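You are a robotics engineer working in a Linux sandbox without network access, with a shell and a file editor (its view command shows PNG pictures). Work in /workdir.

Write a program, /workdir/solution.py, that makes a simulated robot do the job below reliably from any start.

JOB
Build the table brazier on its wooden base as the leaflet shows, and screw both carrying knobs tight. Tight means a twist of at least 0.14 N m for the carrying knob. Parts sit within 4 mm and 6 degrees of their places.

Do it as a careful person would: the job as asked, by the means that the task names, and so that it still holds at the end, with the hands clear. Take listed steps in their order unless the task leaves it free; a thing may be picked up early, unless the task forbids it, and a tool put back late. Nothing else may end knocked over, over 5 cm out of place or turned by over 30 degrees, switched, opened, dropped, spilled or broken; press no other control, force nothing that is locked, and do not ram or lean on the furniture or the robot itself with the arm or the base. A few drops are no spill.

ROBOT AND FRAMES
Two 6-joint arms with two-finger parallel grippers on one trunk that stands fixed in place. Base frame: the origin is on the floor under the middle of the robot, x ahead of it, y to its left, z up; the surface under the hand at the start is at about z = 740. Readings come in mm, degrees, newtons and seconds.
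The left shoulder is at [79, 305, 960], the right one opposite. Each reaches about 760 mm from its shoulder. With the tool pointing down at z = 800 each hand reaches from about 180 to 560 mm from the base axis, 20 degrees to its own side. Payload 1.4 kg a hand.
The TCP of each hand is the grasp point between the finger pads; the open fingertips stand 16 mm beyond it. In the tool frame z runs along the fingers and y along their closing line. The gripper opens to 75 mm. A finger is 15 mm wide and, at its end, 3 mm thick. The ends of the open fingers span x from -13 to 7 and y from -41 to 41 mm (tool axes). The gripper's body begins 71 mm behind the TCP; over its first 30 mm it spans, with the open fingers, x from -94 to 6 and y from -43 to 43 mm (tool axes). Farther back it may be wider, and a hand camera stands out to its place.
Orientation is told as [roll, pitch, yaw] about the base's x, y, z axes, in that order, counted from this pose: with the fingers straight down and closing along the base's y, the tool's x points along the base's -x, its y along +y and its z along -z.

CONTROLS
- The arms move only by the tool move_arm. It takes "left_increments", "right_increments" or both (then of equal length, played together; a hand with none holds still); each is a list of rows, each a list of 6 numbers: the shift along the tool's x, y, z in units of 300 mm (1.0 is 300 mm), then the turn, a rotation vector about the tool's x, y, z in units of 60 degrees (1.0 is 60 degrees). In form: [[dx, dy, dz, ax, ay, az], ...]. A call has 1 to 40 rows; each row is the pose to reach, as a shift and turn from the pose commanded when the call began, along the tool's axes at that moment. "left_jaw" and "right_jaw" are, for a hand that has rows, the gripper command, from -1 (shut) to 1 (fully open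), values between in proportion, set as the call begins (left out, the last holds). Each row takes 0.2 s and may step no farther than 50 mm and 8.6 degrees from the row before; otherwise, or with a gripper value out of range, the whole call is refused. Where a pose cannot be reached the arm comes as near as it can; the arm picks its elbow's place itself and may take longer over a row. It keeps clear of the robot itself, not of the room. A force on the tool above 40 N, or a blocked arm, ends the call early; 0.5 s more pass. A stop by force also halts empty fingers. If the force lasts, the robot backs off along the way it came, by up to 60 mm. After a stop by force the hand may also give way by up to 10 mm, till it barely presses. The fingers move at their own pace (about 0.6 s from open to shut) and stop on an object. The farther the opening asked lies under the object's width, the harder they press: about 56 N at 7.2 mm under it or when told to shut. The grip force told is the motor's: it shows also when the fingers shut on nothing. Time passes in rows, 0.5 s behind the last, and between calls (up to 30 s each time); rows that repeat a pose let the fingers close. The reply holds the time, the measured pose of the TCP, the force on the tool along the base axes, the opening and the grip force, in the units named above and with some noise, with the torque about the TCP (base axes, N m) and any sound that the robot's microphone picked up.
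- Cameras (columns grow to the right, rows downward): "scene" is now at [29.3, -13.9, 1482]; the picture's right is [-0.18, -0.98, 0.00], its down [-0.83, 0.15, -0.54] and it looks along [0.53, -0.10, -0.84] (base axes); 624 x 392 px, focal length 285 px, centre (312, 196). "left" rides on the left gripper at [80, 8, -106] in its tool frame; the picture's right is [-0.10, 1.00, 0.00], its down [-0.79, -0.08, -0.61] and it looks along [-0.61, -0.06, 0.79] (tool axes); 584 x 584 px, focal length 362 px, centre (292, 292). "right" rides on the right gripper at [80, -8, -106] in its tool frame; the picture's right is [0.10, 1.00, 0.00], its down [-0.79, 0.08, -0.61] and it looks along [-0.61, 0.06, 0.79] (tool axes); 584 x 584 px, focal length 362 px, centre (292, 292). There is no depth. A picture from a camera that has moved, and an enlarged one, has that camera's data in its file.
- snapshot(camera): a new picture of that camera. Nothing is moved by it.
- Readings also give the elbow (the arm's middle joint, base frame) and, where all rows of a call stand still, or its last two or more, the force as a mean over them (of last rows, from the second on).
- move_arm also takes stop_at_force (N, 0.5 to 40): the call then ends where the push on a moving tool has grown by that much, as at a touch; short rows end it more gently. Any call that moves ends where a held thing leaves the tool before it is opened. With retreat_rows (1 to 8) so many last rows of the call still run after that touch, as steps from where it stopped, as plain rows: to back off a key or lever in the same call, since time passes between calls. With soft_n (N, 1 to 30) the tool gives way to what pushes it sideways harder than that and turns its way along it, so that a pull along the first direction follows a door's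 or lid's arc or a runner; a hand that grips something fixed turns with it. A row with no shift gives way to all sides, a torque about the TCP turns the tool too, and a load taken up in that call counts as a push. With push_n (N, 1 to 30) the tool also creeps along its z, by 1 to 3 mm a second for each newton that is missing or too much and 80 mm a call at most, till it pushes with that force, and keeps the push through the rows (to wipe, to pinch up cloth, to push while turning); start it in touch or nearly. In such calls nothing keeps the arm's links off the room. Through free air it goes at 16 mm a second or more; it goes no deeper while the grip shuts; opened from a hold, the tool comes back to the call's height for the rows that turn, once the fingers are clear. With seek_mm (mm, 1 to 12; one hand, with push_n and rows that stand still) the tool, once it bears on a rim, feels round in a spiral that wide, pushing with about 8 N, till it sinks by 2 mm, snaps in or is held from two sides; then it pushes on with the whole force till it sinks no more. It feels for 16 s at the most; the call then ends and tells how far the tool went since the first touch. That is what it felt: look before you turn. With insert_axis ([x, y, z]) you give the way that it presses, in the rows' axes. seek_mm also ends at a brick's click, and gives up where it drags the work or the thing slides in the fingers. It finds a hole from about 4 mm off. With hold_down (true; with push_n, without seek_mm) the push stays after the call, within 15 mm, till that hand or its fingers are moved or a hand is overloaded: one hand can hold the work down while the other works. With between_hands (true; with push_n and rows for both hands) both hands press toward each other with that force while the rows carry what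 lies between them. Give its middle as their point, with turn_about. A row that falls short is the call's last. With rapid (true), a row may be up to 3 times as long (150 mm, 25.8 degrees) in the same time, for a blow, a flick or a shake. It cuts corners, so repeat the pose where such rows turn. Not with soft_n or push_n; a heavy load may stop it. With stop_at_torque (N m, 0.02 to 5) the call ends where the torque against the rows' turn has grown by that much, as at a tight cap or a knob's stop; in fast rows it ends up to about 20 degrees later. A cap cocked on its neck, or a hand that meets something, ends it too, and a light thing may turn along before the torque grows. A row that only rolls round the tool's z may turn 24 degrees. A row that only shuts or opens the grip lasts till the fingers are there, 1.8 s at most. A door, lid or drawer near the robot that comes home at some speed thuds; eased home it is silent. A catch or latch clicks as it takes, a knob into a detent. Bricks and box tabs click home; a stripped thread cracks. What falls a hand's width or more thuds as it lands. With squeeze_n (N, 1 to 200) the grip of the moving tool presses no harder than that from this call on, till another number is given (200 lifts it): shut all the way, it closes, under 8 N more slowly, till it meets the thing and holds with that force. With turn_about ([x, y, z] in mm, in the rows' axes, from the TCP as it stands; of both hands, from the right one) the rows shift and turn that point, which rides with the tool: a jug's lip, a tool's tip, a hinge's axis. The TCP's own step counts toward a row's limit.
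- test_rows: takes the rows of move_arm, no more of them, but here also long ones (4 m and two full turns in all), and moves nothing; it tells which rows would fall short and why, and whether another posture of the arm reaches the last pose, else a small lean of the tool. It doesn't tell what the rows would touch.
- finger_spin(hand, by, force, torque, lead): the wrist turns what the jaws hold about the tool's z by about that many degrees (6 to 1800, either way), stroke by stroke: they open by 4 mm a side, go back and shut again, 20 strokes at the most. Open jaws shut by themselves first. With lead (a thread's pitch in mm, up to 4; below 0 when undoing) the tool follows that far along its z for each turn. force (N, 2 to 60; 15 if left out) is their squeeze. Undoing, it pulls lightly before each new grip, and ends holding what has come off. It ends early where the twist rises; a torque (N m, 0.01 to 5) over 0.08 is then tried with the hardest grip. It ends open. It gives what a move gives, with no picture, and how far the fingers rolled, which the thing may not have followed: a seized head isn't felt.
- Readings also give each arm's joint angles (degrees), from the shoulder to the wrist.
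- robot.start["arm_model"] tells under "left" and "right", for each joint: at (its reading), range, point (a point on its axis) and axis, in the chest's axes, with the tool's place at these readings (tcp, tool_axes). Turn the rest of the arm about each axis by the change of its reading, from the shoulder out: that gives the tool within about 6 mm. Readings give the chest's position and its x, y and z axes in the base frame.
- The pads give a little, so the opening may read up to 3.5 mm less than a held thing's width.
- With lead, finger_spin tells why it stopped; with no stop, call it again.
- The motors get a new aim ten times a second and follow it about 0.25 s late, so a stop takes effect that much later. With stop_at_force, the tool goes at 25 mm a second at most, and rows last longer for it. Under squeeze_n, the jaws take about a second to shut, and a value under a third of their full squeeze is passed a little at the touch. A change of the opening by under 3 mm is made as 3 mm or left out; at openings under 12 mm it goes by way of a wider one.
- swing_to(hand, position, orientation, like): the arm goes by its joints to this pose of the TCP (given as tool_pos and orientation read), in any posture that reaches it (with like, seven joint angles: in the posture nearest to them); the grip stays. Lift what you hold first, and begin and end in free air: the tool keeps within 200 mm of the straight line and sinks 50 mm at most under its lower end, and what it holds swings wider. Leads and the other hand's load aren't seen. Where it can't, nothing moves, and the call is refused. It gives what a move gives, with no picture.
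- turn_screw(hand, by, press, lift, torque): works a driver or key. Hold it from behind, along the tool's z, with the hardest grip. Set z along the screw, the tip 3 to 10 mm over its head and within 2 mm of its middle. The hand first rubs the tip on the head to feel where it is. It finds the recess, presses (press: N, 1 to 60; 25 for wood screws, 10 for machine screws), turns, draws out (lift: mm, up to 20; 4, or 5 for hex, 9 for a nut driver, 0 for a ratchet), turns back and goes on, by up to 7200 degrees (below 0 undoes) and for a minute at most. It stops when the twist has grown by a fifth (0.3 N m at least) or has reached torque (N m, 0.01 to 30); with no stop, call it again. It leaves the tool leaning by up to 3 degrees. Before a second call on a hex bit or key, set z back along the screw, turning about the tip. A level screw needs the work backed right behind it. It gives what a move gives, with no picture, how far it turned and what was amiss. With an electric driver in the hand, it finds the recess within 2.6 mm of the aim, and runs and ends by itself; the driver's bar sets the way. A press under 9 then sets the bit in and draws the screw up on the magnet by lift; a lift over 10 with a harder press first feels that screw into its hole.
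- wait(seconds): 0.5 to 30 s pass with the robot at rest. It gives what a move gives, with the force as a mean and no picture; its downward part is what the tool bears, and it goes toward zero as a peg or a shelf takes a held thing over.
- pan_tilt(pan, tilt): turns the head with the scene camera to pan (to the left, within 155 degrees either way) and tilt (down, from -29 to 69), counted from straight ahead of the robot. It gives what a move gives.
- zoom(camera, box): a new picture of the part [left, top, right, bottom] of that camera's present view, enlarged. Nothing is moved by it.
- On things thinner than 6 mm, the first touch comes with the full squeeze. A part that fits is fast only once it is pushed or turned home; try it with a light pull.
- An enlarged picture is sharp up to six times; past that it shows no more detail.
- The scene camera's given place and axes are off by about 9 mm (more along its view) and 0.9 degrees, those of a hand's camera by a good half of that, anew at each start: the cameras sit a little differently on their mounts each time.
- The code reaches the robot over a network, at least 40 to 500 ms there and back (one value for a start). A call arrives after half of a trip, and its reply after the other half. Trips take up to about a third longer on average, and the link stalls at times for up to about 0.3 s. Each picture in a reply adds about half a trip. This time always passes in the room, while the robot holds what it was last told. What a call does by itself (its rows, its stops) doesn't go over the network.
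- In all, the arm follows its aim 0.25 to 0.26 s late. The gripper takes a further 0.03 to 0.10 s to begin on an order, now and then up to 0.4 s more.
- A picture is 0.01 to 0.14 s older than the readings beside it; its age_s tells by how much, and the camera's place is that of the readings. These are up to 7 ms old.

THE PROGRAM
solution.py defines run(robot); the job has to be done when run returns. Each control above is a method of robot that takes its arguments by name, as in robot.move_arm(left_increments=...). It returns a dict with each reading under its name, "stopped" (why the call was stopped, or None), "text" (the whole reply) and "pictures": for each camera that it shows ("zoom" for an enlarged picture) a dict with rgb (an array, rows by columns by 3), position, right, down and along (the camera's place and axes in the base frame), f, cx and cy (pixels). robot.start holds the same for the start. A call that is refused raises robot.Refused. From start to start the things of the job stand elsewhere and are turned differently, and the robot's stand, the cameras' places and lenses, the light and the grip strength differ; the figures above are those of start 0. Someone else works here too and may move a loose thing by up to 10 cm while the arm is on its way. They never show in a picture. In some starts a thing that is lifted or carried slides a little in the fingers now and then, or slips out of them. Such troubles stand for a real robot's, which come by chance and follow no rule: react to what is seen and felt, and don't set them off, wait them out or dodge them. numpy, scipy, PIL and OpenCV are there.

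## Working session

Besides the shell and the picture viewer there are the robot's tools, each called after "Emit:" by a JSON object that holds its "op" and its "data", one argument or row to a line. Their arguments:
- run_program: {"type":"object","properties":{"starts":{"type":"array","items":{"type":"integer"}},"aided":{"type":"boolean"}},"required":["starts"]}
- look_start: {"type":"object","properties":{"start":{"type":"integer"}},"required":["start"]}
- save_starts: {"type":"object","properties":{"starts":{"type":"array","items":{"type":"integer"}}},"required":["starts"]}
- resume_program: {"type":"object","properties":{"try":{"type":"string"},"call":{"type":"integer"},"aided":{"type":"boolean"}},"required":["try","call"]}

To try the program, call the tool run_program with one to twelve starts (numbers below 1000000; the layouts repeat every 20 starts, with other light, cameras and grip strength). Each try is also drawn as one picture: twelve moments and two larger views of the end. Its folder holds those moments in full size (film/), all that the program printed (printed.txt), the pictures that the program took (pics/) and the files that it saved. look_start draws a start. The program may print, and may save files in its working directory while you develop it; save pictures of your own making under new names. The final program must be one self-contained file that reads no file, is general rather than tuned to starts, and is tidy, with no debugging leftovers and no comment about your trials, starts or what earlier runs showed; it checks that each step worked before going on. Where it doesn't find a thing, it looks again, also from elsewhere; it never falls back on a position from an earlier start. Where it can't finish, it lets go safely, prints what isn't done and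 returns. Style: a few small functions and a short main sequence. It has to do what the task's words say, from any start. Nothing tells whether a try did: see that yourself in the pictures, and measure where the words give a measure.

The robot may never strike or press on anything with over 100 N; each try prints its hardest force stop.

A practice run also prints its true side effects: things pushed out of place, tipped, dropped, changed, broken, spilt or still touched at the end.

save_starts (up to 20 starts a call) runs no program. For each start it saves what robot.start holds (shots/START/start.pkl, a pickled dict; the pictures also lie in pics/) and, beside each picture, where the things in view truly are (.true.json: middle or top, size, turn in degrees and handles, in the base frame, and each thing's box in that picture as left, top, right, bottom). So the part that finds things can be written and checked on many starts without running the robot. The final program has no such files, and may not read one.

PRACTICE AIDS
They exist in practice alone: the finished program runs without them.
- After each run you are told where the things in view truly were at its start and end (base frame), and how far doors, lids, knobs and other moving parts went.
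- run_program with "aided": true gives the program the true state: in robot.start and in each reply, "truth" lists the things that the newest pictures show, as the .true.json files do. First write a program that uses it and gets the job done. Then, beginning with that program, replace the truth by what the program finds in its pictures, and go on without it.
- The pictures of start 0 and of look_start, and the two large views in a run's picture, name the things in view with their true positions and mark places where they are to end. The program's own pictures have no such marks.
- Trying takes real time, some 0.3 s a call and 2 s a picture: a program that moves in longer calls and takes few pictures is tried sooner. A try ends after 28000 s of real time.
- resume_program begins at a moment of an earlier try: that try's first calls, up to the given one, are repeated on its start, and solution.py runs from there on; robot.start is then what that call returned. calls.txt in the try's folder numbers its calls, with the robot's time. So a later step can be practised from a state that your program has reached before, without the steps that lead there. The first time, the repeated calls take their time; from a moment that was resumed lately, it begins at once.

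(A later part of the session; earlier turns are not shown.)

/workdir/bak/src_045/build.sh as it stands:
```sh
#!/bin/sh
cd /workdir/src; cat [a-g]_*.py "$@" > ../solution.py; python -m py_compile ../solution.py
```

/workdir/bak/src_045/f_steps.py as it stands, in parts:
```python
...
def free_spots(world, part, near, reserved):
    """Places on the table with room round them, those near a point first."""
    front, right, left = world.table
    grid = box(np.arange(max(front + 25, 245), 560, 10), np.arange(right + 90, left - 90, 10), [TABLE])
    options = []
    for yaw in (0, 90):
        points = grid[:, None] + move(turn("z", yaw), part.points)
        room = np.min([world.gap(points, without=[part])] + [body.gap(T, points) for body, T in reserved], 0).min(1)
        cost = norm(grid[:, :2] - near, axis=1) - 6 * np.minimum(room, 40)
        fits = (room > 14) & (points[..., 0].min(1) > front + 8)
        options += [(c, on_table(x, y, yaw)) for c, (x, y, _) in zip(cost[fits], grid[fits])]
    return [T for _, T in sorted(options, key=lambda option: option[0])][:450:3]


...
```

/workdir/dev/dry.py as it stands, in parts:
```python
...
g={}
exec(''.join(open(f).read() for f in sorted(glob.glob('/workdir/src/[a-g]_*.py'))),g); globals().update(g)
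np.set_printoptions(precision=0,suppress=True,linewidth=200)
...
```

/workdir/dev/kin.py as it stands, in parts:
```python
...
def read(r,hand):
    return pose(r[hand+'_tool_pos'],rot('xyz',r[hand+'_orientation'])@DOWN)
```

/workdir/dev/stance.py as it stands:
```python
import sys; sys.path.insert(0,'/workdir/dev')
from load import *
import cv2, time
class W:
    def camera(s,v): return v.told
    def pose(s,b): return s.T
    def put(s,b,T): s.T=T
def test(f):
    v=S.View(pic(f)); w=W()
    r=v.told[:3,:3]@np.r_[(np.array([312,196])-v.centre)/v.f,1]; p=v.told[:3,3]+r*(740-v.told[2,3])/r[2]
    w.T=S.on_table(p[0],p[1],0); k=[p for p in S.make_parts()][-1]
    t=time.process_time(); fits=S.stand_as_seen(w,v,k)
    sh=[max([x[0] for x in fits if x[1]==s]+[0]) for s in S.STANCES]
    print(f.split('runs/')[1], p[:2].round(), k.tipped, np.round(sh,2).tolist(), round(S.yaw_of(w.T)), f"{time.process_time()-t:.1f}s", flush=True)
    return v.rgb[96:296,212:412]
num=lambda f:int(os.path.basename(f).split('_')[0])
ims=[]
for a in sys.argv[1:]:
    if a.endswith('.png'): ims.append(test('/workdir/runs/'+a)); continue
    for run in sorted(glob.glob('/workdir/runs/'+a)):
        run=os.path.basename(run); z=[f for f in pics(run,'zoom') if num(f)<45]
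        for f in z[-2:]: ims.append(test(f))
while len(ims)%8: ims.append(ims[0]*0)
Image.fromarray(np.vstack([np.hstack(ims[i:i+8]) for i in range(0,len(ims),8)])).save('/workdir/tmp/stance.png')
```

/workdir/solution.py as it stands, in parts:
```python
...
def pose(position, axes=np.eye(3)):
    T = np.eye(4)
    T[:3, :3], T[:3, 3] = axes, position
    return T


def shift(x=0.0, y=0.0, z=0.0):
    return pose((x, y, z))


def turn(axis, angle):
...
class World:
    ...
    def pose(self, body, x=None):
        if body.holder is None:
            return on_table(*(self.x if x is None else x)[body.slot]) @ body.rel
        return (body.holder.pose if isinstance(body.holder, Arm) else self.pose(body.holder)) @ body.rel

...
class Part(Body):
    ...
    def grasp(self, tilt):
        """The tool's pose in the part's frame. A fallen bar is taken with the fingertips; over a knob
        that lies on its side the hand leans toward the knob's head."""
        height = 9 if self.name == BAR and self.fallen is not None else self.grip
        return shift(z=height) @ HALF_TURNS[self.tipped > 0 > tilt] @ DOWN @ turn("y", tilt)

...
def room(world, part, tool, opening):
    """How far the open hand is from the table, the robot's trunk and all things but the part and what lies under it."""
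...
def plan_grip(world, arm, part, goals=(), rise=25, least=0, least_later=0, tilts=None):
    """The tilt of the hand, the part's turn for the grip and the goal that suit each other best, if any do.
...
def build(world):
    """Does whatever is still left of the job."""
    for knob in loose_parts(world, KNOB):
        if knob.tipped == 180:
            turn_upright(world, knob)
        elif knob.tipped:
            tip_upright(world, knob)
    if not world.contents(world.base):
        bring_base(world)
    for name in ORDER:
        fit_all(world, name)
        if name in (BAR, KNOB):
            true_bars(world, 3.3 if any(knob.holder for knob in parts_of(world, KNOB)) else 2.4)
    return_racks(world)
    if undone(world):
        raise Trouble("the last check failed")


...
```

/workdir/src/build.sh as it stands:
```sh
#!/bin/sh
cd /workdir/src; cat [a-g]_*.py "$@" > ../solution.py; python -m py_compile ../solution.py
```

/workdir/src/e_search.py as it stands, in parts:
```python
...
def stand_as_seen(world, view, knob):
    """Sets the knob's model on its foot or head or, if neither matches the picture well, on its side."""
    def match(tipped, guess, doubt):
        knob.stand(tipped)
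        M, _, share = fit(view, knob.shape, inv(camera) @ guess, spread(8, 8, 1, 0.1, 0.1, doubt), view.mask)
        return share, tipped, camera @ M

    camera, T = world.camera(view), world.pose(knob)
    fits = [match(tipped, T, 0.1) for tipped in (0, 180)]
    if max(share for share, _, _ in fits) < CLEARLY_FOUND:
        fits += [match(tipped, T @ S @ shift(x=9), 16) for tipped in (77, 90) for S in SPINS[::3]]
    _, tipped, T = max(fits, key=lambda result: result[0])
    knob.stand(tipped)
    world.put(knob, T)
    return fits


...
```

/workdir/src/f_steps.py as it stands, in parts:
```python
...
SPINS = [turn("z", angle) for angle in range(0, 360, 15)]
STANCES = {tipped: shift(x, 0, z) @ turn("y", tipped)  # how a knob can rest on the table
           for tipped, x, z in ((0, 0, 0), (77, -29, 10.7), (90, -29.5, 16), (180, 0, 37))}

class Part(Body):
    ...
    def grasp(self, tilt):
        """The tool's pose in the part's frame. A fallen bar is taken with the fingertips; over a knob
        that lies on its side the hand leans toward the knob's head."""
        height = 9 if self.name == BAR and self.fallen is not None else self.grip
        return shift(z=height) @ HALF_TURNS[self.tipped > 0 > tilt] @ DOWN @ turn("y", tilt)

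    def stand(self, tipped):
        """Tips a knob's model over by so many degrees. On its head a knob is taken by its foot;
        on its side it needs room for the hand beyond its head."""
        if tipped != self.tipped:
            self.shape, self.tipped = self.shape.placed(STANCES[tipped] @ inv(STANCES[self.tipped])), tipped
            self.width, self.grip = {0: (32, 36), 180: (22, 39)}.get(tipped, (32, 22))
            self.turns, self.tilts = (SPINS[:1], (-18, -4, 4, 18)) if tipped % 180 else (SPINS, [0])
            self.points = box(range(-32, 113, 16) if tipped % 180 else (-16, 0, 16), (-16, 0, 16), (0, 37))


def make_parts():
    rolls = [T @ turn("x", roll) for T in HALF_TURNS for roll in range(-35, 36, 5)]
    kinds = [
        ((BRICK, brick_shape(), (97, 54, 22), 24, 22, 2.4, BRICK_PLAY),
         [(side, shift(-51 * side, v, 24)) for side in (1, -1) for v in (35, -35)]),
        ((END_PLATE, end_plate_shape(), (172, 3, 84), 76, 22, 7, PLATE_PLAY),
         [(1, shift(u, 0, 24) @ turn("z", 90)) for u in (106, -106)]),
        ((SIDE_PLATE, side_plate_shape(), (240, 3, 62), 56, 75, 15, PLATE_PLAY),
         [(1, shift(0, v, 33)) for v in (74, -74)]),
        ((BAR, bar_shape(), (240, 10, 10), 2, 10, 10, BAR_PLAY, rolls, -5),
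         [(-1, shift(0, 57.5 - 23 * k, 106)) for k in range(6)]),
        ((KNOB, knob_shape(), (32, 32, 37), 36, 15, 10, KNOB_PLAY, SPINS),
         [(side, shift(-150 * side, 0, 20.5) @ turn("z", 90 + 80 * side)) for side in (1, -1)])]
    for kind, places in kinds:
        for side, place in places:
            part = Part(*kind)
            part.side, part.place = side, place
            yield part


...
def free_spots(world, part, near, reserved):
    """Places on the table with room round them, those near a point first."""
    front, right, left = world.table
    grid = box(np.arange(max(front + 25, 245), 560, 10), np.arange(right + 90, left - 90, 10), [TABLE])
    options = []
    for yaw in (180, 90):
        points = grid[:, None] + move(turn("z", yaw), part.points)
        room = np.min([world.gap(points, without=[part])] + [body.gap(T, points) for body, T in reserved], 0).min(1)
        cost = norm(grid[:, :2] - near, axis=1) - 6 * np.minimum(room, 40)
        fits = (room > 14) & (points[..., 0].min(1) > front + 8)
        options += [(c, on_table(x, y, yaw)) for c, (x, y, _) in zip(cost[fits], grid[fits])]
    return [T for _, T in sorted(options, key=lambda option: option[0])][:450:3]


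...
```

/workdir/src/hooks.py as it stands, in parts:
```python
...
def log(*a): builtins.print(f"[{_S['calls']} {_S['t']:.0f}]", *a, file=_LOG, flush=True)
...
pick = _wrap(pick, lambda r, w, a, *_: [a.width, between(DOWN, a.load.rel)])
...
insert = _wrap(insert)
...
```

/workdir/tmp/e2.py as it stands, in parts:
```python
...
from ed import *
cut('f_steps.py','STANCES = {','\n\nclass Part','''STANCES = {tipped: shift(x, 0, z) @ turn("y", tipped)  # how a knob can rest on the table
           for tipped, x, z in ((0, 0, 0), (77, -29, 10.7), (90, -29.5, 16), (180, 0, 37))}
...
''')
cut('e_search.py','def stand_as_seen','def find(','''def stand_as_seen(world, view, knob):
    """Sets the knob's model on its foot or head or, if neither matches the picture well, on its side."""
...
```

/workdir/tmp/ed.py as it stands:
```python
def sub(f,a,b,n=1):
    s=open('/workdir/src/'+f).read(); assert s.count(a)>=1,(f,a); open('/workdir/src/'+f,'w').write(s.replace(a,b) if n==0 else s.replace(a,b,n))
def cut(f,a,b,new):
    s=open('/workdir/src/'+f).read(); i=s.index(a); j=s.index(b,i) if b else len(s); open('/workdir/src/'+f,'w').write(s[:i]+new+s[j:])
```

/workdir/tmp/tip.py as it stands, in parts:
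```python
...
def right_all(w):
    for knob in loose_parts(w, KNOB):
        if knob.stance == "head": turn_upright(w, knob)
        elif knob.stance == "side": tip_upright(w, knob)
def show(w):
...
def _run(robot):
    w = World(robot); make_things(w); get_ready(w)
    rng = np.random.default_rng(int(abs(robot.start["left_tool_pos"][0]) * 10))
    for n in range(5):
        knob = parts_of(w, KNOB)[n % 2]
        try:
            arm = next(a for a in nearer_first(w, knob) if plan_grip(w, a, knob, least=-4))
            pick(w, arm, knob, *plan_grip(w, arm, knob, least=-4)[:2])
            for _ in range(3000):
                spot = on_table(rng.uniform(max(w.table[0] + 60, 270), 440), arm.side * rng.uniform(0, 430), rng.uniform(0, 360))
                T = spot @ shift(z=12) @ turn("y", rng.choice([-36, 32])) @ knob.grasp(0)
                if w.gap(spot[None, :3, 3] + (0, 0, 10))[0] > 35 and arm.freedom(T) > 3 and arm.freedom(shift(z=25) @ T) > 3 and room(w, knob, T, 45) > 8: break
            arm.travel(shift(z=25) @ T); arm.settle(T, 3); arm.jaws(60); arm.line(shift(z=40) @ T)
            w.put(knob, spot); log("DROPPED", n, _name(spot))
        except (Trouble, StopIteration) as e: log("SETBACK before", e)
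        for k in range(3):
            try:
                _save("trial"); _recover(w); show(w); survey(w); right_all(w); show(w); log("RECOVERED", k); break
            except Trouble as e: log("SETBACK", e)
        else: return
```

```bash
cd /workdir && time python dev/dry.py 0 40 > tmp/dry_new.txt 2>&1; sed 's#/workdir/src/#/workdir/bak/src_045/#' dev/dry.py > tmp/dry_old.py; python tmp/dry_old.py 0 40 > tmp/dry_old.txt 2>&1; wc tmp/dry_*.txt; head -c 1200 tmp/dry_new.txt; echo; diff <(sed 's/[0-9.]*s\b//' tmp/dry_old.txt) <(sed 's/[0-9.]*s\b//' tmp/dry_new.txt) | cut -c1-330 | head -40
```

```text
   40  1101  5858 tmp/dry_new.txt
   40  1092  5788 tmp/dry_old.txt
   80  2193 11646 total
0 ok moved 5 12s (SLIDE, base, 2, ([390.0, -10.0], -87, 541), [34, 20], 0) (pk, not, -32, 44, 0) (SLIDE, plate rack, 1, [-20.0, 0.0], [10], 1) (stroke, 27)
1 ok moved 3 10s (SLIDE, base, 1, ([360.0, 30.0], -87, 492), [10, 10], 0) (SLIDE, plate rack, 1, [-60.0, 0.0], [10], 1) (SLIDE, plate rack, 1, [60.0, 0.0], [10], 0)
2 ok moved 3 10s (SLIDE, base, 1, ([370.0, 30.0], -92, 496), [10, 20], 0) (stroke, 24)
3 ok moved 4 11s (SLIDE, base, 1, ([360.0, 30.0], -87, 492), [10, 10], 0) (pk, sid, -32, 11, 0)
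4 ok moved 4 11s (SLIDE, base, 1, ([390.0, 30.0], -92, 511), [20, 28], 0) (pk, sid, -32, 12, 0) (SLIDE, plate rack, 1, [-50.0, 0.0], [10], 1) (stroke, 26) (SLIDE, plate rack, 1, [50.0, 0.0], [10], 0)
5 ok moved 3 10s (SLIDE, base, 1, ([370.0, 30.0], -87, 499), [10, 10], 0) (SLIDE, plate rack, 1, [-110.0, -60.0], [20], 3) (SLIDE, plate rack, 1, [110.0, 60.0], [10], 0)
6 ok moved 2 10s (SLIDE, base, 1, ([370.0, 30.0], -87, 499), [10, 10], 0) (SLIDE, plate rack, 1, [-130.0, -20.0], [20], 3) (SLIDE, plate rack, 1, [130.0, 20.0], [10], 0)
7 ok moved 4 12s (SLIDE, base, 2, ([370.0, 30.0], -87, 499), [20, 10], 0) (pk, sid, -32, 14, 0) (SLIDE, plate rack, 2, [-70.0, 60.0], [10], 1) (SLIDE, plate
36c36
< 35 ok moved 3  (SLIDE, base, 2, ([340.0, 10.0], -87, 495), [10, 10], 0) (stroke, 28)
---
> 35 ok moved 3  (hit, left, [set_down, let_go], carrying knob, notched end plate) (SLIDE, base, 2, ([340.0, 10.0], -87, 495), [10, 10], 0) (stroke, 28)
real	3m52.088s
user	7m32.007s
sys	0m1.675s
```

```bash
cd /workdir && cat > tmp/e3.py <<'EOF'
import sys; sys.path.insert(0,'/workdir/tmp')
from ed import *
sub('f_steps.py','    for yaw in (180, 90):','    for yaw in (0, 90):')
sub('f_steps.py','turn("y", tipped)  # how','turn("y", -tipped)  # how')
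sub('f_steps.py','(77, -29, 10.7), (90, -29.5, 16)','(77, 29, 10.7), (90, 29.5, 16)')
sub('f_steps.py','HALF_TURNS[self.tipped > 0 > tilt]','HALF_TURNS[self.tipped > 0 and tilt > 0]')
sub('f_steps.py','range(-32, 113, 16)','range(-112, 33, 16)')
sub('e_search.py','shift(x=9)','shift(x=-9)')
EOF
python tmp/e3.py && src/build.sh hooks.py && python dev/stance.py 046_start116/pics/{100,101,108,121,133}_zoom.png 045_start116/pics/765_zoom.png
python - <<'EOF'
s=open('/workdir/tmp/tip.py').read()
s=s.replace('knob.stance == "head"','knob.tipped == 180').replace('knob.stance == "side"','knob.tipped')
s=s.replace('shift(z=12) @ turn("y", rng.choice([-36, 32]))','shift(z=7) @ turn("y", rng.choice([-30, 30]))').replace("range(5)","range(6)")
open('/workdir/tmp/tip.py','w').write(s)
EOF
cd /workdir; cat tmp/tip.py >> solution.py
```

```text
046_start116/pics/100_zoom.png [317. 182.] 77 [0.15, 0.25, 0.21, 0.16] -126 4.9s
046_start116/pics/101_zoom.png [ 314. -151.] 77 [0.19, 0.25, 0.25, 0.13] -160 4.8s
046_start116/pics/108_zoom.png [ 748. -441.] 90 [0.17, 0.24, 0.26, 0.22] -27 5.2s
046_start116/pics/121_zoom.png [727.  -1.] 90 [0.31, 0.32, 0.35, 0.28] -173 5.2s
046_start116/pics/133_zoom.png [422. 413.] 90 [0.2, 0.42, 0.67, 0.24] -65 4.6s
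045_start116/pics/765_zoom.png [308. 278.] 77 [0.18, 0.66, 0.46, 0.21] 168 4.7s
```

Emit:
{"op": "run_program", "data": {
  "starts": [116,43,49,58],
  "aided": true
}}

```text
start 116: the program ran to its end; ended at 107 s after 47 calls; force stops 0; side effects: none; picture: runs/047_start116/film.png
truly, at the start (base frame, mm): brazier base middle [492.0, -30.0, 763.0], turned -92.0 degrees; firebrick middle [335.0, 360.0, 751.0], turned -163.0 degrees; firebrick middle [318.0, 191.0, 751.0], turned 54.0 degrees; firebrick middle [313.0, -146.0, 751.0], turned -166.0 degrees; firebrick middle [339.0, -405.0, 751.0], turned 43.0 degrees; notched end plate middle [478.0, 280.0, 792.0], turned -67.0 degrees; side plate middle [563.0, 315.0, 781.0], turned -67.0 degrees; notched end plate middle [520.0, 298.0, 792.0], turned -67.0 degrees; side plate middle [605.0, 333.0, 781.0], turned -67.0 degrees; grill bar middle [483.0, -360.0, 767.0], turned -105.0 degrees; grill bar middle [522.0, -371.0, 767.0], turned -105.0 degrees; grill bar middle [560.0, -381.0, 767.0], turned -105.0 degrees; grill bar middle [599.0, -391.0, 767.0], turned -105.0 degrees; grill bar middle [638.0, -402.0, 767.0], turned -105.0 degrees; grill bar middle [676.0, -412.0, 767.0], turned -105.0 degrees; carrying knob middle [327.0, 3.0, 758.0], turned -109.0 degrees
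truly, at the end (base frame, mm): brazier base middle [492.0, -30.0, 763.0], turned -92.0 degrees; firebrick middle [335.0, 360.0, 751.0], turned -163.0 degrees; firebrick middle [318.0, 191.0, 751.0], turned 54.0 degrees; firebrick middle [313.0, -146.0, 751.0], turned -166.0 degrees; firebrick middle [339.0, -405.0, 751.0], turned 43.0 degrees; notched end plate middle [478.0, 280.0, 792.0], turned -67.0 degrees; side plate middle [563.0, 315.0, 781.0], turned -67.0 degrees; notched end plate middle [520.0, 298.0, 792.0], turned -67.0 degrees; side plate middle [605.0, 333.0, 781.0], turned -67.0 degrees; grill bar middle [483.0, -360.0, 767.0], turned -105.0 degrees; grill bar middle [522.0, -371.0, 767.0], turned -105.0 degrees; grill bar middle [560.0, -381.0, 767.0], turned -105.0 degrees; grill bar middle [599.0, -391.0, 767.0], turned -105.0 degrees; grill bar middle [638.0, -402.0, 767.0], turned -105.0 degrees; grill bar middle [676.0, -412.0, 767.0], turned -105.0 degrees; carrying knob middle [327.0, 3.0, 758.0], turned -109.0 degrees
Traceback (most recent call last):
  File "solution.py", line 1881, in run
    try: RESUME(_load(robot, BLOB, CALLS)) if "RESUME" in globals() else _run(robot)
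                                                                         ~~~~^^^^^^^
  File "solution.py", line 1900, in _run
    arm = next(a for a in nearer_first(w, knob) if plan_grip(w, a, knob, least=-4))
                          ^^^^^^^^^^^^
NameError: name 'nearer_first' is not defined

start 43: the program ran to its end; ended at 118 s after 49 calls; force stops 0; side effects: none; picture: runs/047_start43/film.png
truly, at the start (base frame, mm): brazier base middle [506.0, 21.0, 763.0], turned 87.0 degrees; firebrick middle [370.0, 364.0, 751.0], turned 82.0 degrees; firebrick middle [324.0, 119.0, 751.0], turned -21.0 degrees; firebrick middle [281.0, -90.0, 751.0], turned -104.0 degrees; firebrick middle [282.0, -271.0, 751.0], turned -104.0 degrees; notched end plate middle [465.0, 397.0, 792.0], turned -110.0 degrees; side plate middle [551.0, 366.0, 781.0], turned -110.0 degrees; notched end plate middle [508.0, 381.0, 792.0], turned -110.0 degrees; side plate middle [595.0, 351.0, 781.0], turned -110.0 degrees; grill bar middle [361.0, -318.0, 767.0], turned -84.0 degrees; grill bar middle [401.0, -314.0, 767.0], turned -84.0 degrees; grill bar middle [441.0, -310.0, 767.0], turned -84.0 degrees; grill bar middle [481.0, -305.0, 767.0], turned -84.0 degrees; grill bar middle [520.0, -301.0, 767.0], turned -84.0 degrees; grill bar middle [560.0, -297.0, 767.0], turned -84.0 degrees; carrying knob middle [313.0, 39.0, 758.0], turned -179.0 degrees
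truly, at the end (base frame, mm): brazier base middle [506.0, 21.0, 763.0], turned 87.0 degrees; firebrick middle [370.0, 364.0, 751.0], turned 82.0 degrees; firebrick middle [324.0, 119.0, 751.0], turned -21.0 degrees; firebrick middle [281.0, -90.0, 751.0], turned -104.0 degrees; firebrick middle [282.0, -271.0, 751.0], turned -104.0 degrees; notched end plate middle [465.0, 397.0, 792.0], turned -110.0 degrees; side plate middle [551.0, 366.0, 781.0], turned -110.0 degrees; notched end plate middle [508.0, 381.0, 792.0], turned -110.0 degrees; side plate middle [595.0, 351.0, 781.0], turned -110.0 degrees; grill bar middle [361.0, -318.0, 767.0], turned -84.0 degrees; grill bar middle [401.0, -314.0, 767.0], turned -84.0 degrees; grill bar middle [441.0, -310.0, 767.0], turned -84.0 degrees; grill bar middle [481.0, -305.0, 767.0], turned -84.0 degrees; grill bar middle [520.0, -301.0, 767.0], turned -84.0 degrees; grill bar middle [560.0, -297.0, 767.0], turned -84.0 degrees; carrying knob middle [313.0, 39.0, 758.0], turned -179.0 degrees
Traceback (most recent call last):
  File "solution.py", line 1881, in run
    try: RESUME(_load(robot, BLOB, CALLS)) if "RESUME" in globals() else _run(robot)
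                                                                         ~~~~^^^^^^^
  File "solution.py", line 1900, in _run
    arm = next(a for a in nearer_first(w, knob) if plan_grip(w, a, knob, least=-4))
                          ^^^^^^^^^^^^
NameError: name 'nearer_first' is not defined

start 49: the program ran to its end; ended at 117 s after 47 calls; force stops 0; side effects: none; picture: runs/047_start49/film.png
truly, at the start (base frame, mm): brazier base middle [525.0, 30.0, 763.0], turned -90.0 degrees; firebrick middle [373.0, 131.0, 751.0], turned 94.0 degrees; firebrick middle [335.0, 288.0, 751.0], turned -169.0 degrees; firebrick middle [332.0, -70.0, 751.0], turned -81.0 degrees; firebrick middle [333.0, -237.0, 751.0], turned -79.0 degrees; notched end plate middle [516.0, 418.0, 792.0], turned -103.0 degrees; side plate middle [605.0, 397.0, 781.0], turned -103.0 degrees; notched end plate middle [560.0, 407.0, 792.0], turned -103.0 degrees; side plate middle [650.0, 386.0, 781.0], turned -103.0 degrees; grill bar middle [467.0, -288.0, 767.0], turned -88.0 degrees; grill bar middle [507.0, -287.0, 767.0], turned -88.0 degrees; grill bar middle [547.0, -286.0, 767.0], turned -88.0 degrees; grill bar middle [587.0, -284.0, 767.0], turned -88.0 degrees; grill bar middle [627.0, -283.0, 767.0], turned -88.0 degrees; grill bar middle [667.0, -282.0, 767.0], turned -88.0 degrees; carrying knob middle [447.0, 259.0, 758.0], turned -146.0 degrees
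truly, at the end (base frame, mm): brazier base middle [525.0, 30.0, 763.0], turned -90.0 degrees; firebrick middle [373.0, 131.0, 751.0], turned 94.0 degrees; firebrick middle [335.0, 288.0, 751.0], turned -169.0 degrees; firebrick middle [332.0, -70.0, 751.0], turned -81.0 degrees; firebrick middle [333.0, -237.0, 751.0], turned -79.0 degrees; notched end plate middle [516.0, 418.0, 792.0], turned -103.0 degrees; side plate middle [605.0, 397.0, 781.0], turned -103.0 degrees; notched end plate middle [560.0, 407.0, 792.0], turned -103.0 degrees; side plate middle [650.0, 386.0, 781.0], turned -103.0 degrees; grill bar middle [467.0, -288.0, 767.0], turned -88.0 degrees; grill bar middle [507.0, -287.0, 767.0], turned -88.0 degrees; grill bar middle [547.0, -286.0, 767.0], turned -88.0 degrees; grill bar middle [587.0, -284.0, 767.0], turned -88.0 degrees; grill bar middle [627.0, -283.0, 767.0], turned -88.0 degrees; grill bar middle [667.0, -282.0, 767.0], turned -88.0 degrees; carrying knob middle [447.0, 259.0, 758.0], turned -146.0 degrees
Traceback (most recent call last):
  File "solution.py", line 1881, in run
    try: RESUME(_load(robot, BLOB, CALLS)) if "RESUME" in globals() else _run(robot)
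                                                                         ~~~~^^^^^^^
  File "solution.py", line 1900, in _run
    arm = next(a for a in nearer_first(w, knob) if plan_grip(w, a, knob, least=-4))
                          ^^^^^^^^^^^^
NameError: name 'nearer_first' is not defined

start 58: the program ran to its end; ended at 107 s after 48 calls; force stops 0; side effects: none; picture: runs/047_start58/film.png
truly, at the start (base frame, mm): brazier base middle [515.0, -60.0, 763.0], turned -83.0 degrees; firebrick middle [309.0, 305.0, 751.0], turned 77.0 degrees; firebrick middle [317.0, 121.0, 751.0], turned 160.0 degrees; firebrick middle [332.0, -50.0, 751.0], turned -113.0 degrees; firebrick middle [315.0, -398.0, 751.0], turned 127.0 degrees; notched end plate middle [385.0, 301.0, 792.0], turned -90.0 degrees; side plate middle [477.0, 301.0, 781.0], turned -90.0 degrees; notched end plate middle [431.0, 301.0, 792.0], turned -90.0 degrees; side plate middle [523.0, 302.0, 781.0], turned -90.0 degrees; grill bar middle [417.0, -405.0, 767.0], turned -98.0 degrees; grill bar middle [456.0, -411.0, 767.0], turned -98.0 degrees; grill bar middle [496.0, -417.0, 767.0], turned -98.0 degrees; grill bar middle [536.0, -423.0, 767.0], turned -98.0 degrees; grill bar middle [575.0, -429.0, 767.0], turned -98.0 degrees; grill bar middle [615.0, -435.0, 767.0], turned -98.0 degrees; carrying knob middle [242.0, 218.0, 758.0], turned -79.0 degrees
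truly, at the end (base frame, mm): brazier base middle [515.0, -60.0, 763.0], turned -83.0 degrees; firebrick middle [309.0, 305.0, 751.0], turned 77.0 degrees; firebrick middle [317.0, 121.0, 751.0], turned 160.0 degrees; firebrick middle [332.0, -50.0, 751.0], turned -113.0 degrees; firebrick middle [315.0, -398.0, 751.0], turned 127.0 degrees; notched end plate middle [385.0, 301.0, 792.0], turned -90.0 degrees; side plate middle [477.0, 301.0, 781.0], turned -90.0 degrees; notched end plate middle [431.0, 301.0, 792.0], turned -90.0 degrees; side plate middle [523.0, 302.0, 781.0], turned -90.0 degrees; grill bar middle [417.0, -405.0, 767.0], turned -98.0 degrees; grill bar middle [456.0, -411.0, 767.0], turned -98.0 degrees; grill bar middle [496.0, -417.0, 767.0], turned -98.0 degrees; grill bar middle [536.0, -423.0, 767.0], turned -98.0 degrees; grill bar middle [575.0, -429.0, 767.0], turned -98.0 degrees; grill bar middle [615.0, -435.0, 767.0], turned -98.0 degrees; carrying knob middle [242.0, 218.0, 758.0], turned -79.0 degrees
Traceback (most recent call last):
  File "solution.py", line 1881, in run
    try: RESUME(_load(robot, BLOB, CALLS)) if "RESUME" in globals() else _run(robot)
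                                                                         ~~~~^^^^^^^
  File "solution.py", line 1900, in _run
    arm = next(a for a in nearer_first(w, knob) if plan_grip(w, a, knob, least=-4))
                          ^^^^^^^^^^^^
NameError: name 'nearer_first' is not defined
```

```bash
cd /workdir && cat >> tmp/tip.py <<'EOF'
def nearer_first(world, part):
    return sorted(world.arms.values(), key=lambda arm: -arm.side * world.pose(part)[1, 3])
EOF
src/build.sh hooks.py && cat tmp/tip.py >> solution.py && python -m pyflakes solution.py 2>&1 | grep -i undefined | head
```

```text
(no output)
```

Emit:
{"op": "run_program", "data": {
  "starts": [116,43,49,58],
  "aided": true
}}

```text
start 116: the program ran to its end; ended at 416 s after 179 calls; force stops 0; side effects: none; picture: runs/048_start116/film.png
truly, at the start (base frame, mm): brazier base middle [492.0, -30.0, 763.0], turned -92.0 degrees; firebrick middle [335.0, 360.0, 751.0], turned -163.0 degrees; firebrick middle [318.0, 191.0, 751.0], turned 54.0 degrees; firebrick middle [313.0, -146.0, 751.0], turned -166.0 degrees; firebrick middle [339.0, -405.0, 751.0], turned 43.0 degrees; notched end plate middle [478.0, 280.0, 792.0], turned -67.0 degrees; side plate middle [563.0, 315.0, 781.0], turned -67.0 degrees; notched end plate middle [520.0, 298.0, 792.0], turned -67.0 degrees; side plate middle [605.0, 333.0, 781.0], turned -67.0 degrees; grill bar middle [483.0, -360.0, 767.0], turned -105.0 degrees; grill bar middle [522.0, -371.0, 767.0], turned -105.0 degrees; grill bar middle [560.0, -381.0, 767.0], turned -105.0 degrees; grill bar middle [599.0, -391.0, 767.0], turned -105.0 degrees; grill bar middle [638.0, -402.0, 767.0], turned -105.0 degrees;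 grill bar middle [676.0, -412.0, 767.0], turned -105.0 degrees; carrying knob middle [327.0, 3.0, 758.0], turned -109.0 degrees
truly, at the end (base frame, mm): brazier base middle [492.0, -30.0, 763.0], turned -92.0 degrees; firebrick middle [335.0, 360.0, 751.0], turned -163.0 degrees; firebrick middle [318.0, 191.0, 751.0], turned 54.0 degrees; firebrick middle [313.0, -146.0, 751.0], turned -166.0 degrees; firebrick middle [339.0, -405.0, 751.0], turned 43.0 degrees; notched end plate middle [478.0, 280.0, 792.0], turned -67.0 degrees; side plate middle [563.0, 315.0, 781.0], turned -67.0 degrees; notched end plate middle [520.0, 298.0, 792.0], turned -67.0 degrees; side plate middle [605.0, 333.0, 781.0], turned -67.0 degrees; grill bar middle [483.0, -360.0, 767.0], turned -105.0 degrees; grill bar middle [522.0, -371.0, 767.0], turned -105.0 degrees; grill bar middle [560.0, -381.0, 767.0], turned -105.0 degrees; grill bar middle [599.0, -391.0, 767.0], turned -105.0 degrees; grill bar middle [638.0, -402.0, 767.0], turned -105.0 degrees; grill bar middle [676.0, -412.0, 767.0], turned -105.0 degrees; carrying knob middle [426.0, 302.0, 762.0], turned 132.0 degrees

start 43: the program ran to its end; ended at 914 s after 469 calls; force stops 0; side effects: none; picture: runs/048_start43/film.png
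truly, at the start (base frame, mm): brazier base middle [506.0, 21.0, 763.0], turned 87.0 degrees; firebrick middle [370.0, 364.0, 751.0], turned 82.0 degrees; firebrick middle [324.0, 119.0, 751.0], turned -21.0 degrees; firebrick middle [281.0, -90.0, 751.0], turned -104.0 degrees; firebrick middle [282.0, -271.0, 751.0], turned -104.0 degrees; notched end plate middle [465.0, 397.0, 792.0], turned -110.0 degrees; side plate middle [551.0, 366.0, 781.0], turned -110.0 degrees; notched end plate middle [508.0, 381.0, 792.0], turned -110.0 degrees; side plate middle [595.0, 351.0, 781.0], turned -110.0 degrees; grill bar middle [361.0, -318.0, 767.0], turned -84.0 degrees; grill bar middle [401.0, -314.0, 767.0], turned -84.0 degrees; grill bar middle [441.0, -310.0, 767.0], turned -84.0 degrees; grill bar middle [481.0, -305.0, 767.0], turned -84.0 degrees; grill bar middle [520.0, -301.0, 767.0], turned -84.0 degrees; grill bar middle [560.0, -297.0, 767.0], turned -84.0 degrees; carrying knob middle [313.0, 39.0, 758.0], turned -179.0 degrees
truly, at the end (base frame, mm): brazier base middle [506.0, 21.0, 763.0], turned 87.0 degrees; firebrick middle [370.0, 364.0, 751.0], turned 82.0 degrees; firebrick middle [324.0, 119.0, 751.0], turned -21.0 degrees; firebrick middle [281.0, -90.0, 751.0], turned -104.0 degrees; firebrick middle [282.0, -271.0, 751.0], turned -104.0 degrees; notched end plate middle [465.0, 397.0, 792.0], turned -110.0 degrees; side plate middle [551.0, 366.0, 781.0], turned -110.0 degrees; notched end plate middle [508.0, 381.0, 792.0], turned -110.0 degrees; side plate middle [595.0, 351.0, 781.0], turned -110.0 degrees; grill bar middle [361.0, -318.0, 767.0], turned -84.0 degrees; grill bar middle [401.0, -314.0, 767.0], turned -84.0 degrees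; grill bar middle [441.0, -310.0, 767.0], turned -84.0 degrees; grill bar middle [481.0, -305.0, 767.0], turned -84.0 degrees; grill bar middle [520.0, -301.0, 767.0], turned -84.0 degrees; grill bar middle [560.0, -297.0, 767.0], turned -84.0 degrees; carrying knob middle [301.0, -378.0, 758.0], turned 134.0 degrees

start 49: the program ran to its end; ended at 1164 s after 533 calls; force stops 0; side effects: none; picture: runs/048_start49/film.png
truly, at the start (base frame, mm): brazier base middle [525.0, 30.0, 763.0], turned -90.0 degrees; firebrick middle [373.0, 131.0, 751.0], turned 94.0 degrees; firebrick middle [335.0, 288.0, 751.0], turned -169.0 degrees; firebrick middle [332.0, -70.0, 751.0], turned -81.0 degrees; firebrick middle [333.0, -237.0, 751.0], turned -79.0 degrees; notched end plate middle [516.0, 418.0, 792.0], turned -103.0 degrees; side plate middle [605.0, 397.0, 781.0], turned -103.0 degrees; notched end plate middle [560.0, 407.0, 792.0], turned -103.0 degrees; side plate middle [650.0, 386.0, 781.0], turned -103.0 degrees; grill bar middle [467.0, -288.0, 767.0], turned -88.0 degrees; grill bar middle [507.0, -287.0, 767.0], turned -88.0 degrees; grill bar middle [547.0, -286.0, 767.0], turned -88.0 degrees; grill bar middle [587.0, -284.0, 767.0], turned -88.0 degrees; grill bar middle [627.0, -283.0, 767.0], turned -88.0 degrees; grill bar middle [667.0, -282.0, 767.0], turned -88.0 degrees; carrying knob middle [447.0, 259.0, 758.0], turned -146.0 degrees
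truly, at the end (base frame, mm): brazier base middle [525.0, 30.0, 763.0], turned -90.0 degrees; firebrick middle [373.0, 131.0, 751.0], turned 94.0 degrees; firebrick middle [335.0, 288.0, 751.0], turned -169.0 degrees; firebrick middle [332.0, -70.0, 751.0], turned -81.0 degrees; firebrick middle [333.0, -237.0, 751.0], turned -79.0 degrees; notched end plate middle [516.0, 418.0, 792.0], turned -103.0 degrees; side plate middle [605.0, 397.0, 781.0], turned -103.0 degrees; notched end plate middle [560.0, 407.0, 792.0], turned -103.0 degrees; side plate middle [650.0, 386.0, 781.0], turned -103.0 degrees; grill bar middle [467.0, -288.0, 767.0], turned -88.0 degrees; grill bar middle [507.0, -287.0, 767.0], turned -88.0 degrees; grill bar middle [547.0, -286.0, 767.0], turned -88.0 degrees; grill bar middle [587.0, -284.0, 767.0], turned -88.0 degrees; grill bar middle [627.0, -283.0, 767.0], turned -88.0 degrees; grill bar middle [667.0, -282.0, 767.0], turned -88.0 degrees; carrying knob middle [307.0, 371.0, 758.0], turned -65.0 degrees

start 58: the program ran to its end; ended at 989 s after 517 calls; force stops 0; side effects: none; picture: runs/048_start58/film.png
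truly, at the start (base frame, mm): brazier base middle [515.0, -60.0, 763.0], turned -83.0 degrees; firebrick middle [309.0, 305.0, 751.0], turned 77.0 degrees; firebrick middle [317.0, 121.0, 751.0], turned 160.0 degrees; firebrick middle [332.0, -50.0, 751.0], turned -113.0 degrees; firebrick middle [315.0, -398.0, 751.0], turned 127.0 degrees; notched end plate middle [385.0, 301.0, 792.0], turned -90.0 degrees; side plate middle [477.0, 301.0, 781.0], turned -90.0 degrees; notched end plate middle [431.0, 301.0, 792.0], turned -90.0 degrees; side plate middle [523.0, 302.0, 781.0], turned -90.0 degrees; grill bar middle [417.0, -405.0, 767.0], turned -98.0 degrees; grill bar middle [456.0, -411.0, 767.0], turned -98.0 degrees; grill bar middle [496.0, -417.0, 767.0], turned -98.0 degrees; grill bar middle [536.0, -423.0, 767.0], turned -98.0 degrees; grill bar middle [575.0, -429.0, 767.0], turned -98.0 degrees; grill bar middle [615.0, -435.0, 767.0], turned -98.0 degrees; carrying knob middle [242.0, 218.0, 758.0], turned -79.0 degrees
truly, at the end (base frame, mm): brazier base middle [515.0, -60.0, 763.0], turned -83.0 degrees; firebrick middle [309.0, 305.0, 751.0], turned 77.0 degrees; firebrick middle [320.0, -263.0, 751.0], turned -2.0 degrees; firebrick middle [332.0, -50.0, 751.0], turned -113.0 degrees; firebrick middle [315.0, -398.0, 751.0], turned 127.0 degrees; notched end plate middle [385.0, 301.0, 792.0], turned -90.0 degrees; side plate middle [477.0, 301.0, 781.0], turned -90.0 degrees; notched end plate middle [431.0, 301.0, 792.0], turned -90.0 degrees; side plate middle [523.0, 302.0, 781.0], turned -90.0 degrees; grill bar middle [417.0, -405.0, 767.0], turned -98.0 degrees; grill bar middle [456.0, -411.0, 767.0], turned -98.0 degrees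; grill bar middle [496.0, -417.0, 767.0], turned -98.0 degrees; grill bar middle [536.0, -423.0, 767.0], turned -98.0 degrees; grill bar middle [575.0, -429.0, 767.0], turned -98.0 degrees; grill bar middle [615.0, -435.0, 767.0], turned -98.0 degrees; carrying knob middle [315.0, 195.0, 758.0], turned -164.0 degrees
```

```bash
cd /workdir && cat > tmp/tl.sh <<'EOF'
for d in "$@"; do echo == $d; grep -E "DROPPED|SETBACK|RECOVERED|-> stand_as.* [4-7][0-9][],]|\] tip_upright|\] turn_upright|\] pick|set_down|STOP|TEXT|Error|Trace" $d/log.txt | grep -v "tipped 0" | sed 's/\[ *-*0\. *-*0\. *-*0\. *-*0\.\]//; s/carrying //; s/\[\([0-9]*\) [0-9]*\]/\1/; s/-> stand_as_seen//; s/ 740\.//; s/  */ /g' | awk '/TEXT/{if(t++)next} {if(!/TEXT/)t=0; print}' | cut -c1-110 | tr '\n' ';' | sed 's/;[0-9]* DROPPED/\nDROPPED/g'; echo; done
EOF
sh tmp/tl.sh runs/048*
```

```text
== runs/048_start116
47 pick left knob 0 
DROPPED 0 [388. 235. -96.];104 SETBACK no knob is to be seen;143 SETBACK no knob is to be seen;179 SETBACK no knob is to be seen;
== runs/048_start43
48 pick left knob 0 ;53 SETBACK before the knob is not where it was expected;75 RECOVERED 0;75 pick left knob 0 
DROPPED 1 [ 360. 275. -123.];113 tipped 180 [ 337. 222. -123.] [24, 0, 0, 65];113 turn_upright knob;113 pick left knob 0 ;145 set_down right [ 295. -382. 0.];158 RECOVERED 0;158 pick right knob 0 
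DROPPED 2 [ 272. -416. 103.];193 tipped 180 [ 255. -352. 0.] [51, 0, 0, 67];194 turn_upright knob;194 pick right knob 0 [ 0. 0. 0. 30.];222 set_down left [325. 248. 0.];235 RECOVERED 0;235 pick left knob 0 
DROPPED 3 [278. 340. 61.];269 tipped 180 [254. 296. 61.] [18, 0, 0, 67];269 turn_upright knob;269 pick left knob 0 ;298 set_down right [ 295. -382. 0.];312 RECOVERED 0;312 pick right knob 0 
DROPPED 4 [ 363. -120. 125.];348 tipped 180 [334. -62. 0.] [48, 0, 0, 64];349 turn_upright knob;349 pick right knob 0 ;380 set_down left [325. 248. 0.];392 RECOVERED 0;392 pick left knob 0 
DROPPED 5 [274. 320. 55.];429 tipped 180 [299. 389. -0.] [45, 0, 0, 69];429 turn_upright knob;429 pick left knob 0 ;456 set_down right [ 295. -382. 0.];469 RECOVERED 0;
== runs/048_start49
47 pick left knob 0 
DROPPED 0 [432. 276. 82.];81 tipped 77 [415. 217. 31.] [26, 42, 33, 6];82 tipped 180 [421. 221. 0.] [47, 0, 0, 68];83 turn_upright knob;83 pick left knob 0 [ 0. 0. 0. 60.];115 set_down right [ 332. -356. 0.];128 RECOVERED 0;128 pick left knob 0 
DROPPED 1 [386. 26. -26.];164 tipped 180 [328. 36. -0.] [49, 0, 0, 65];164 turn_upright knob;164 pick left knob 0 ;198 set_down right [ 402. -256. 0.];211 RECOVERED 0;211 pick right knob 0 
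DROPPED 2 [ 310. -425. -51.];248 tipped 180 [ 361. -459. 0.] [44, 0, 0, 69];248 turn_upright knob;248 pick right knob 0 ;281 set_down left [282. 184. 0.];293 RECOVERED 0;293 pick left knob 0 
DROPPED 3 [427. 394. 125.];330 tipped 180 [384. 441. -0.] [42, 0, 0, 71];330 turn_upright knob;330 pick left knob 0 ;361 set_down right [ 402. -256. 0.];373 RECOVERED 0;373 pick right knob 0 
DROPPED 4 [ 409. -259. 125.];408 tipped 180 [ 370. -211. -0.] [52, 0, 0, 68];409 turn_upright knob;409 pick right knob 0 ;440 set_down left [282. 184. 0.];452 RECOVERED 0;452 pick right knob 0 
DROPPED 5 [ 409. -302. -130.];489 tipped 180 [ 381. -351. -0.] [44, 0, 0, 67];489 turn_upright knob;489 pick right knob 0 ;521 set_down left [312. 364. 0.];533 RECOVERED 0;
== runs/048_start58
48 pick left knob 0 [ 0. 0. 0. 60.];51 SETBACK before the knob is not where it was expected;73 RECOVERED 0;73 pick right knob 0 
DROPPED 1 [ 327. -275. -85.];109 tipped 180 [ 304. -214. -0.] [52, 0, 0, 66];109 turn_upright knob;109 pick right knob 0 ;141 set_down left [255. 229. 30.];153 RECOVERED 0;153 pick left knob 0 [ 0. 0. 0. -105.]
DROPPED 2 [319. 221. 62.];187 tipped 90 [326. 189. 54.] [26, 46, 68, 27];188 tip_upright knob;188 pick right firebrick 0 [ 0. 0. 0. 180.];202 set_down right [ 325. -251. 0.];213 pick left knob -18 ;226 set_down left [315. 89. 0.];235 pick right knob 18 ;249 set_down right [ 245. -461. 90.];259 pick right knob 34 ;270 set_down right [ 255. -461. 60.];281 RECOVERED 0;281 pick right knob 0 
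DROPPED 3 [ 337. -179. 65.];314 tipped 90 [ 308. -200. 85.] [21, 43, 67, 29];314 tip_upright knob;314 pick right knob 4 ;326 set_down right [ 245. -461. 90.];335 pick right knob 34 ;346 set_down right [ 245. -441. 75.];359 RECOVERED 0;359 pick left knob 0 [ 0. 0. 0. 15.]
DROPPED 4 [347. 109. 27.];392 tipped 180 [307. 71. 27.] [14, 0, 0, 65];393 turn_upright knob;393 pick left knob 0 ;424 set_down right [ 325. -161. 0.];436 RECOVERED 0;436 pick right knob 0 
DROPPED 5 [ 388. -117. -8.];471 tipped 180 [ 325. -118. 0.] [50, 0, 0, 66];471 turn_upright knob;471 pick right knob 0 [ 0. 0. 0. 75.];505 set_down left [295. 209. 75.];517 RECOVERED 0;
```

```bash
cd /workdir && grep -E "TRUE|-> stand" runs/048_start116/log.txt | head -14 | cut -c1-120; ls runs/048_start116/pics | grep png | sort -n | sed -n 28,50p | tr '\n' ' '; python -c "
import cv2,numpy as np,glob
d='runs/048_start116/pics/'
f=sorted(glob.glob(d+'*_scene.png'),key=lambda f:int(f.split('/')[-1].split('_')[0]))[3]
a=cv2.imread(f)[120:300,120:400]; cv2.imwrite('tmp/x.png',cv2.resize(a,None,fx=3,fy=3,interpolation=cv2.INTER_CUBIC))"
```

```text
[28 21]   -> stand_as_seen tipped 0 [ 234. -266.  740.    0.] [62, 0, 0, 28]
[29 21]   -> stand_as_seen tipped 0 [316.   1. 740.  -0.] [64, 0, 0, 32]
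[72 156] TRUE carrying knob [426.0, 302.0, 762.0] 132.0 135
[82 158]   -> stand_as_seen tipped 77 [368. 200. 740. 146.] [9, 17, 9, 5]
[83 158]   -> stand_as_seen tipped 0 [ 235. -264.  740.    0.] [62, 0, 0, 29]
[84 158]   -> stand_as_seen tipped 77 [518. 642. 740.  81.] [17, 30, 28, 23]
[85 158]   -> stand_as_seen tipped 180 [ 768. -456.  740.    0.] [13, 24, 26, 27]
[88 184]   -> stand_as_seen tipped 90 [ 763. -485.  740.  110.] [13, 21, 23, 23]
[89 184]   -> stand_as_seen tipped 90 [665. 666. 740. 133.] [20, 24, 24, 18]
[90 184]   -> stand_as_seen tipped 90 [743. 642. 740. -50.] [20, 21, 25, 23]
[93 201]   -> stand_as_seen tipped 90 [ 783. -434.  740.  -90.] [14, 28, 32, 25]
[94 201]   -> stand_as_seen tipped 90 [739. -30. 740.  88.] [30, 33, 38, 30]
[97 212]   -> stand_as_seen tipped 180 [ 771. -457.  740.    0.] [14, 22, 24, 25]
[98 212]   -> stand_as_seen tipped 90 [ 789. -489.  740.   59.] [26, 25, 31, 22]
056_right.png 059_right.png 065_left.png 067_left.png 091_scene.png 093_scene.png 094_zoom.png 095_zoom.png 096_zoom.png 097_zoom.png 098_zoom.png 099_zoom.png 100_zoom.png 101_zoom.png 102_zoom.png 104_zoom.png 105_zoom.png 108_scene.png 109_zoom.png 110_zoom.png 111_zoom.png 114_scene.png 115_zoom.png 
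```

View /workdir/tmp/x.png

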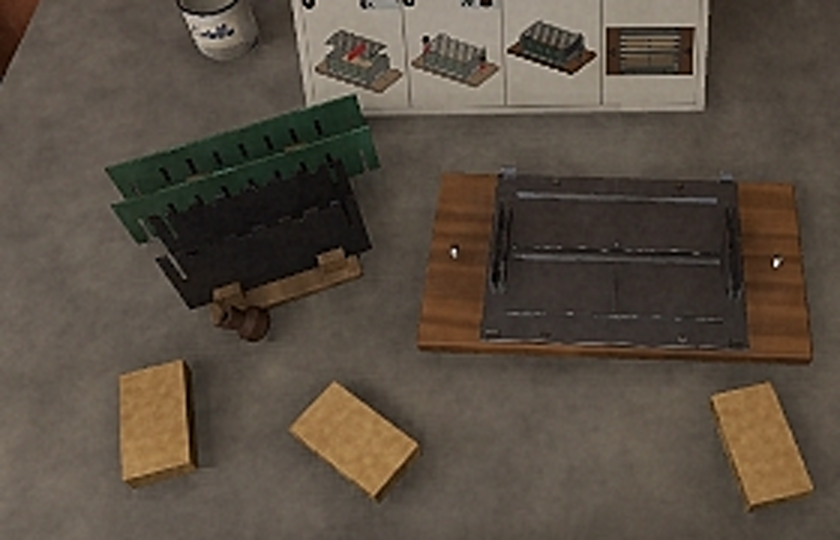

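```bash
cd /workdir && for d in runs/*/; do if [ -f $d/log.txt ]; then grep -q "DROPPED" $d/log.txt && continue; n=$(grep -c "left the tool" $d/log.txt); if [ $n -gt 0 ]; then echo -n "$(basename $d): "; grep -E "\] pick |\] insert|\] set_down|\] lower|STOP.*left the tool|-> pick" $d/log.txt | grep -B2 "left the tool" | grep -v "^--" | sed 's/STOP.*/STOP/; s/\[[^]]*\.[^]]*\]//g' | tr '\n' ' ' | cut -c1-260; echo; fi; fi; done; grep -l "left the tool" runs/*/printed.txt | wc -l; ls runs | cut -d_ -f1 | uniq -c | awk '$1>3' | tr '\n' ' '
```

```text
019_start50: [274 468]   -> pick 53.5  [274 468] insert  right  [275 470] STOP 

022_start52: [556 949] lower right   14 [563 958] pick  right grill bar 0  [574 980] STOP [576 982] STOP 

022_start53: [550 914] lower left   79 [564 935] pick  left side plate 0  [575 956] STOP 

022_start60: [59 120]   -> pick 53.5  [59 120] set_down  left  [60 125] STOP 

034_start65: [510 885]   -> pick 9.9  [510 885] insert  right base  [511 886] STOP 

034_start67: [705 1238] lower right   14 [712 1249] pick  right grill bar 0  [722 1267] STOP 

034_start69: [286 526]   -> pick 53.6  [286 526] insert  left base  [287 529] STOP 

037_start81: [340 635]   -> pick 3.0  [340 635] insert  left base  [341 637] STOP [573 1046] lower right   14 [580 1056] pick  right grill bar 0  [591 1080] STOP 

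042_start42: [417 861] pick  left end plate 16  [433 926] STOP 

12
      4 007      12 019      12 022      12 034      12 037      10 038      12 045       4 046       4 047       4 048 
```

```bash
cd /workdir && python - <<'EOF'
s=open('/workdir/tmp/tip.py').read()
s=s.replace('''arm = next(a for a in nearer_first(w, knob) if plan_grip(w, a, knob, least=-4))
            pick(w, arm, knob, *plan_grip(w, arm, knob, least=-4)[:2])''','''arm = next(a for a in nearer_first(w, knob) if plan_grip(w, a, knob, least=-2, tilts=[30]))
            pick(w, arm, knob, *plan_grip(w, arm, knob, least=-2, tilts=[30])[:2])''')
s=s.replace('T = spot @ shift(z=7) @ turn("y", rng.choice([-30, 30])) @ knob.grasp(0)','T = spot @ shift(28, 0, 17) @ turn("y", -66) @ knob.grasp(30)')
s=s.replace("> 35 and","> 32 and").replace("room(w, knob, T, 45) > 8","room(w, knob, T, 45) > 6").replace("range(6)","range(5)")
open('/workdir/tmp/tip2.py','w').write(s)
EOF
src/build.sh hooks.py && cat tmp/tip2.py >> solution.py
```

```text
(no output)
```

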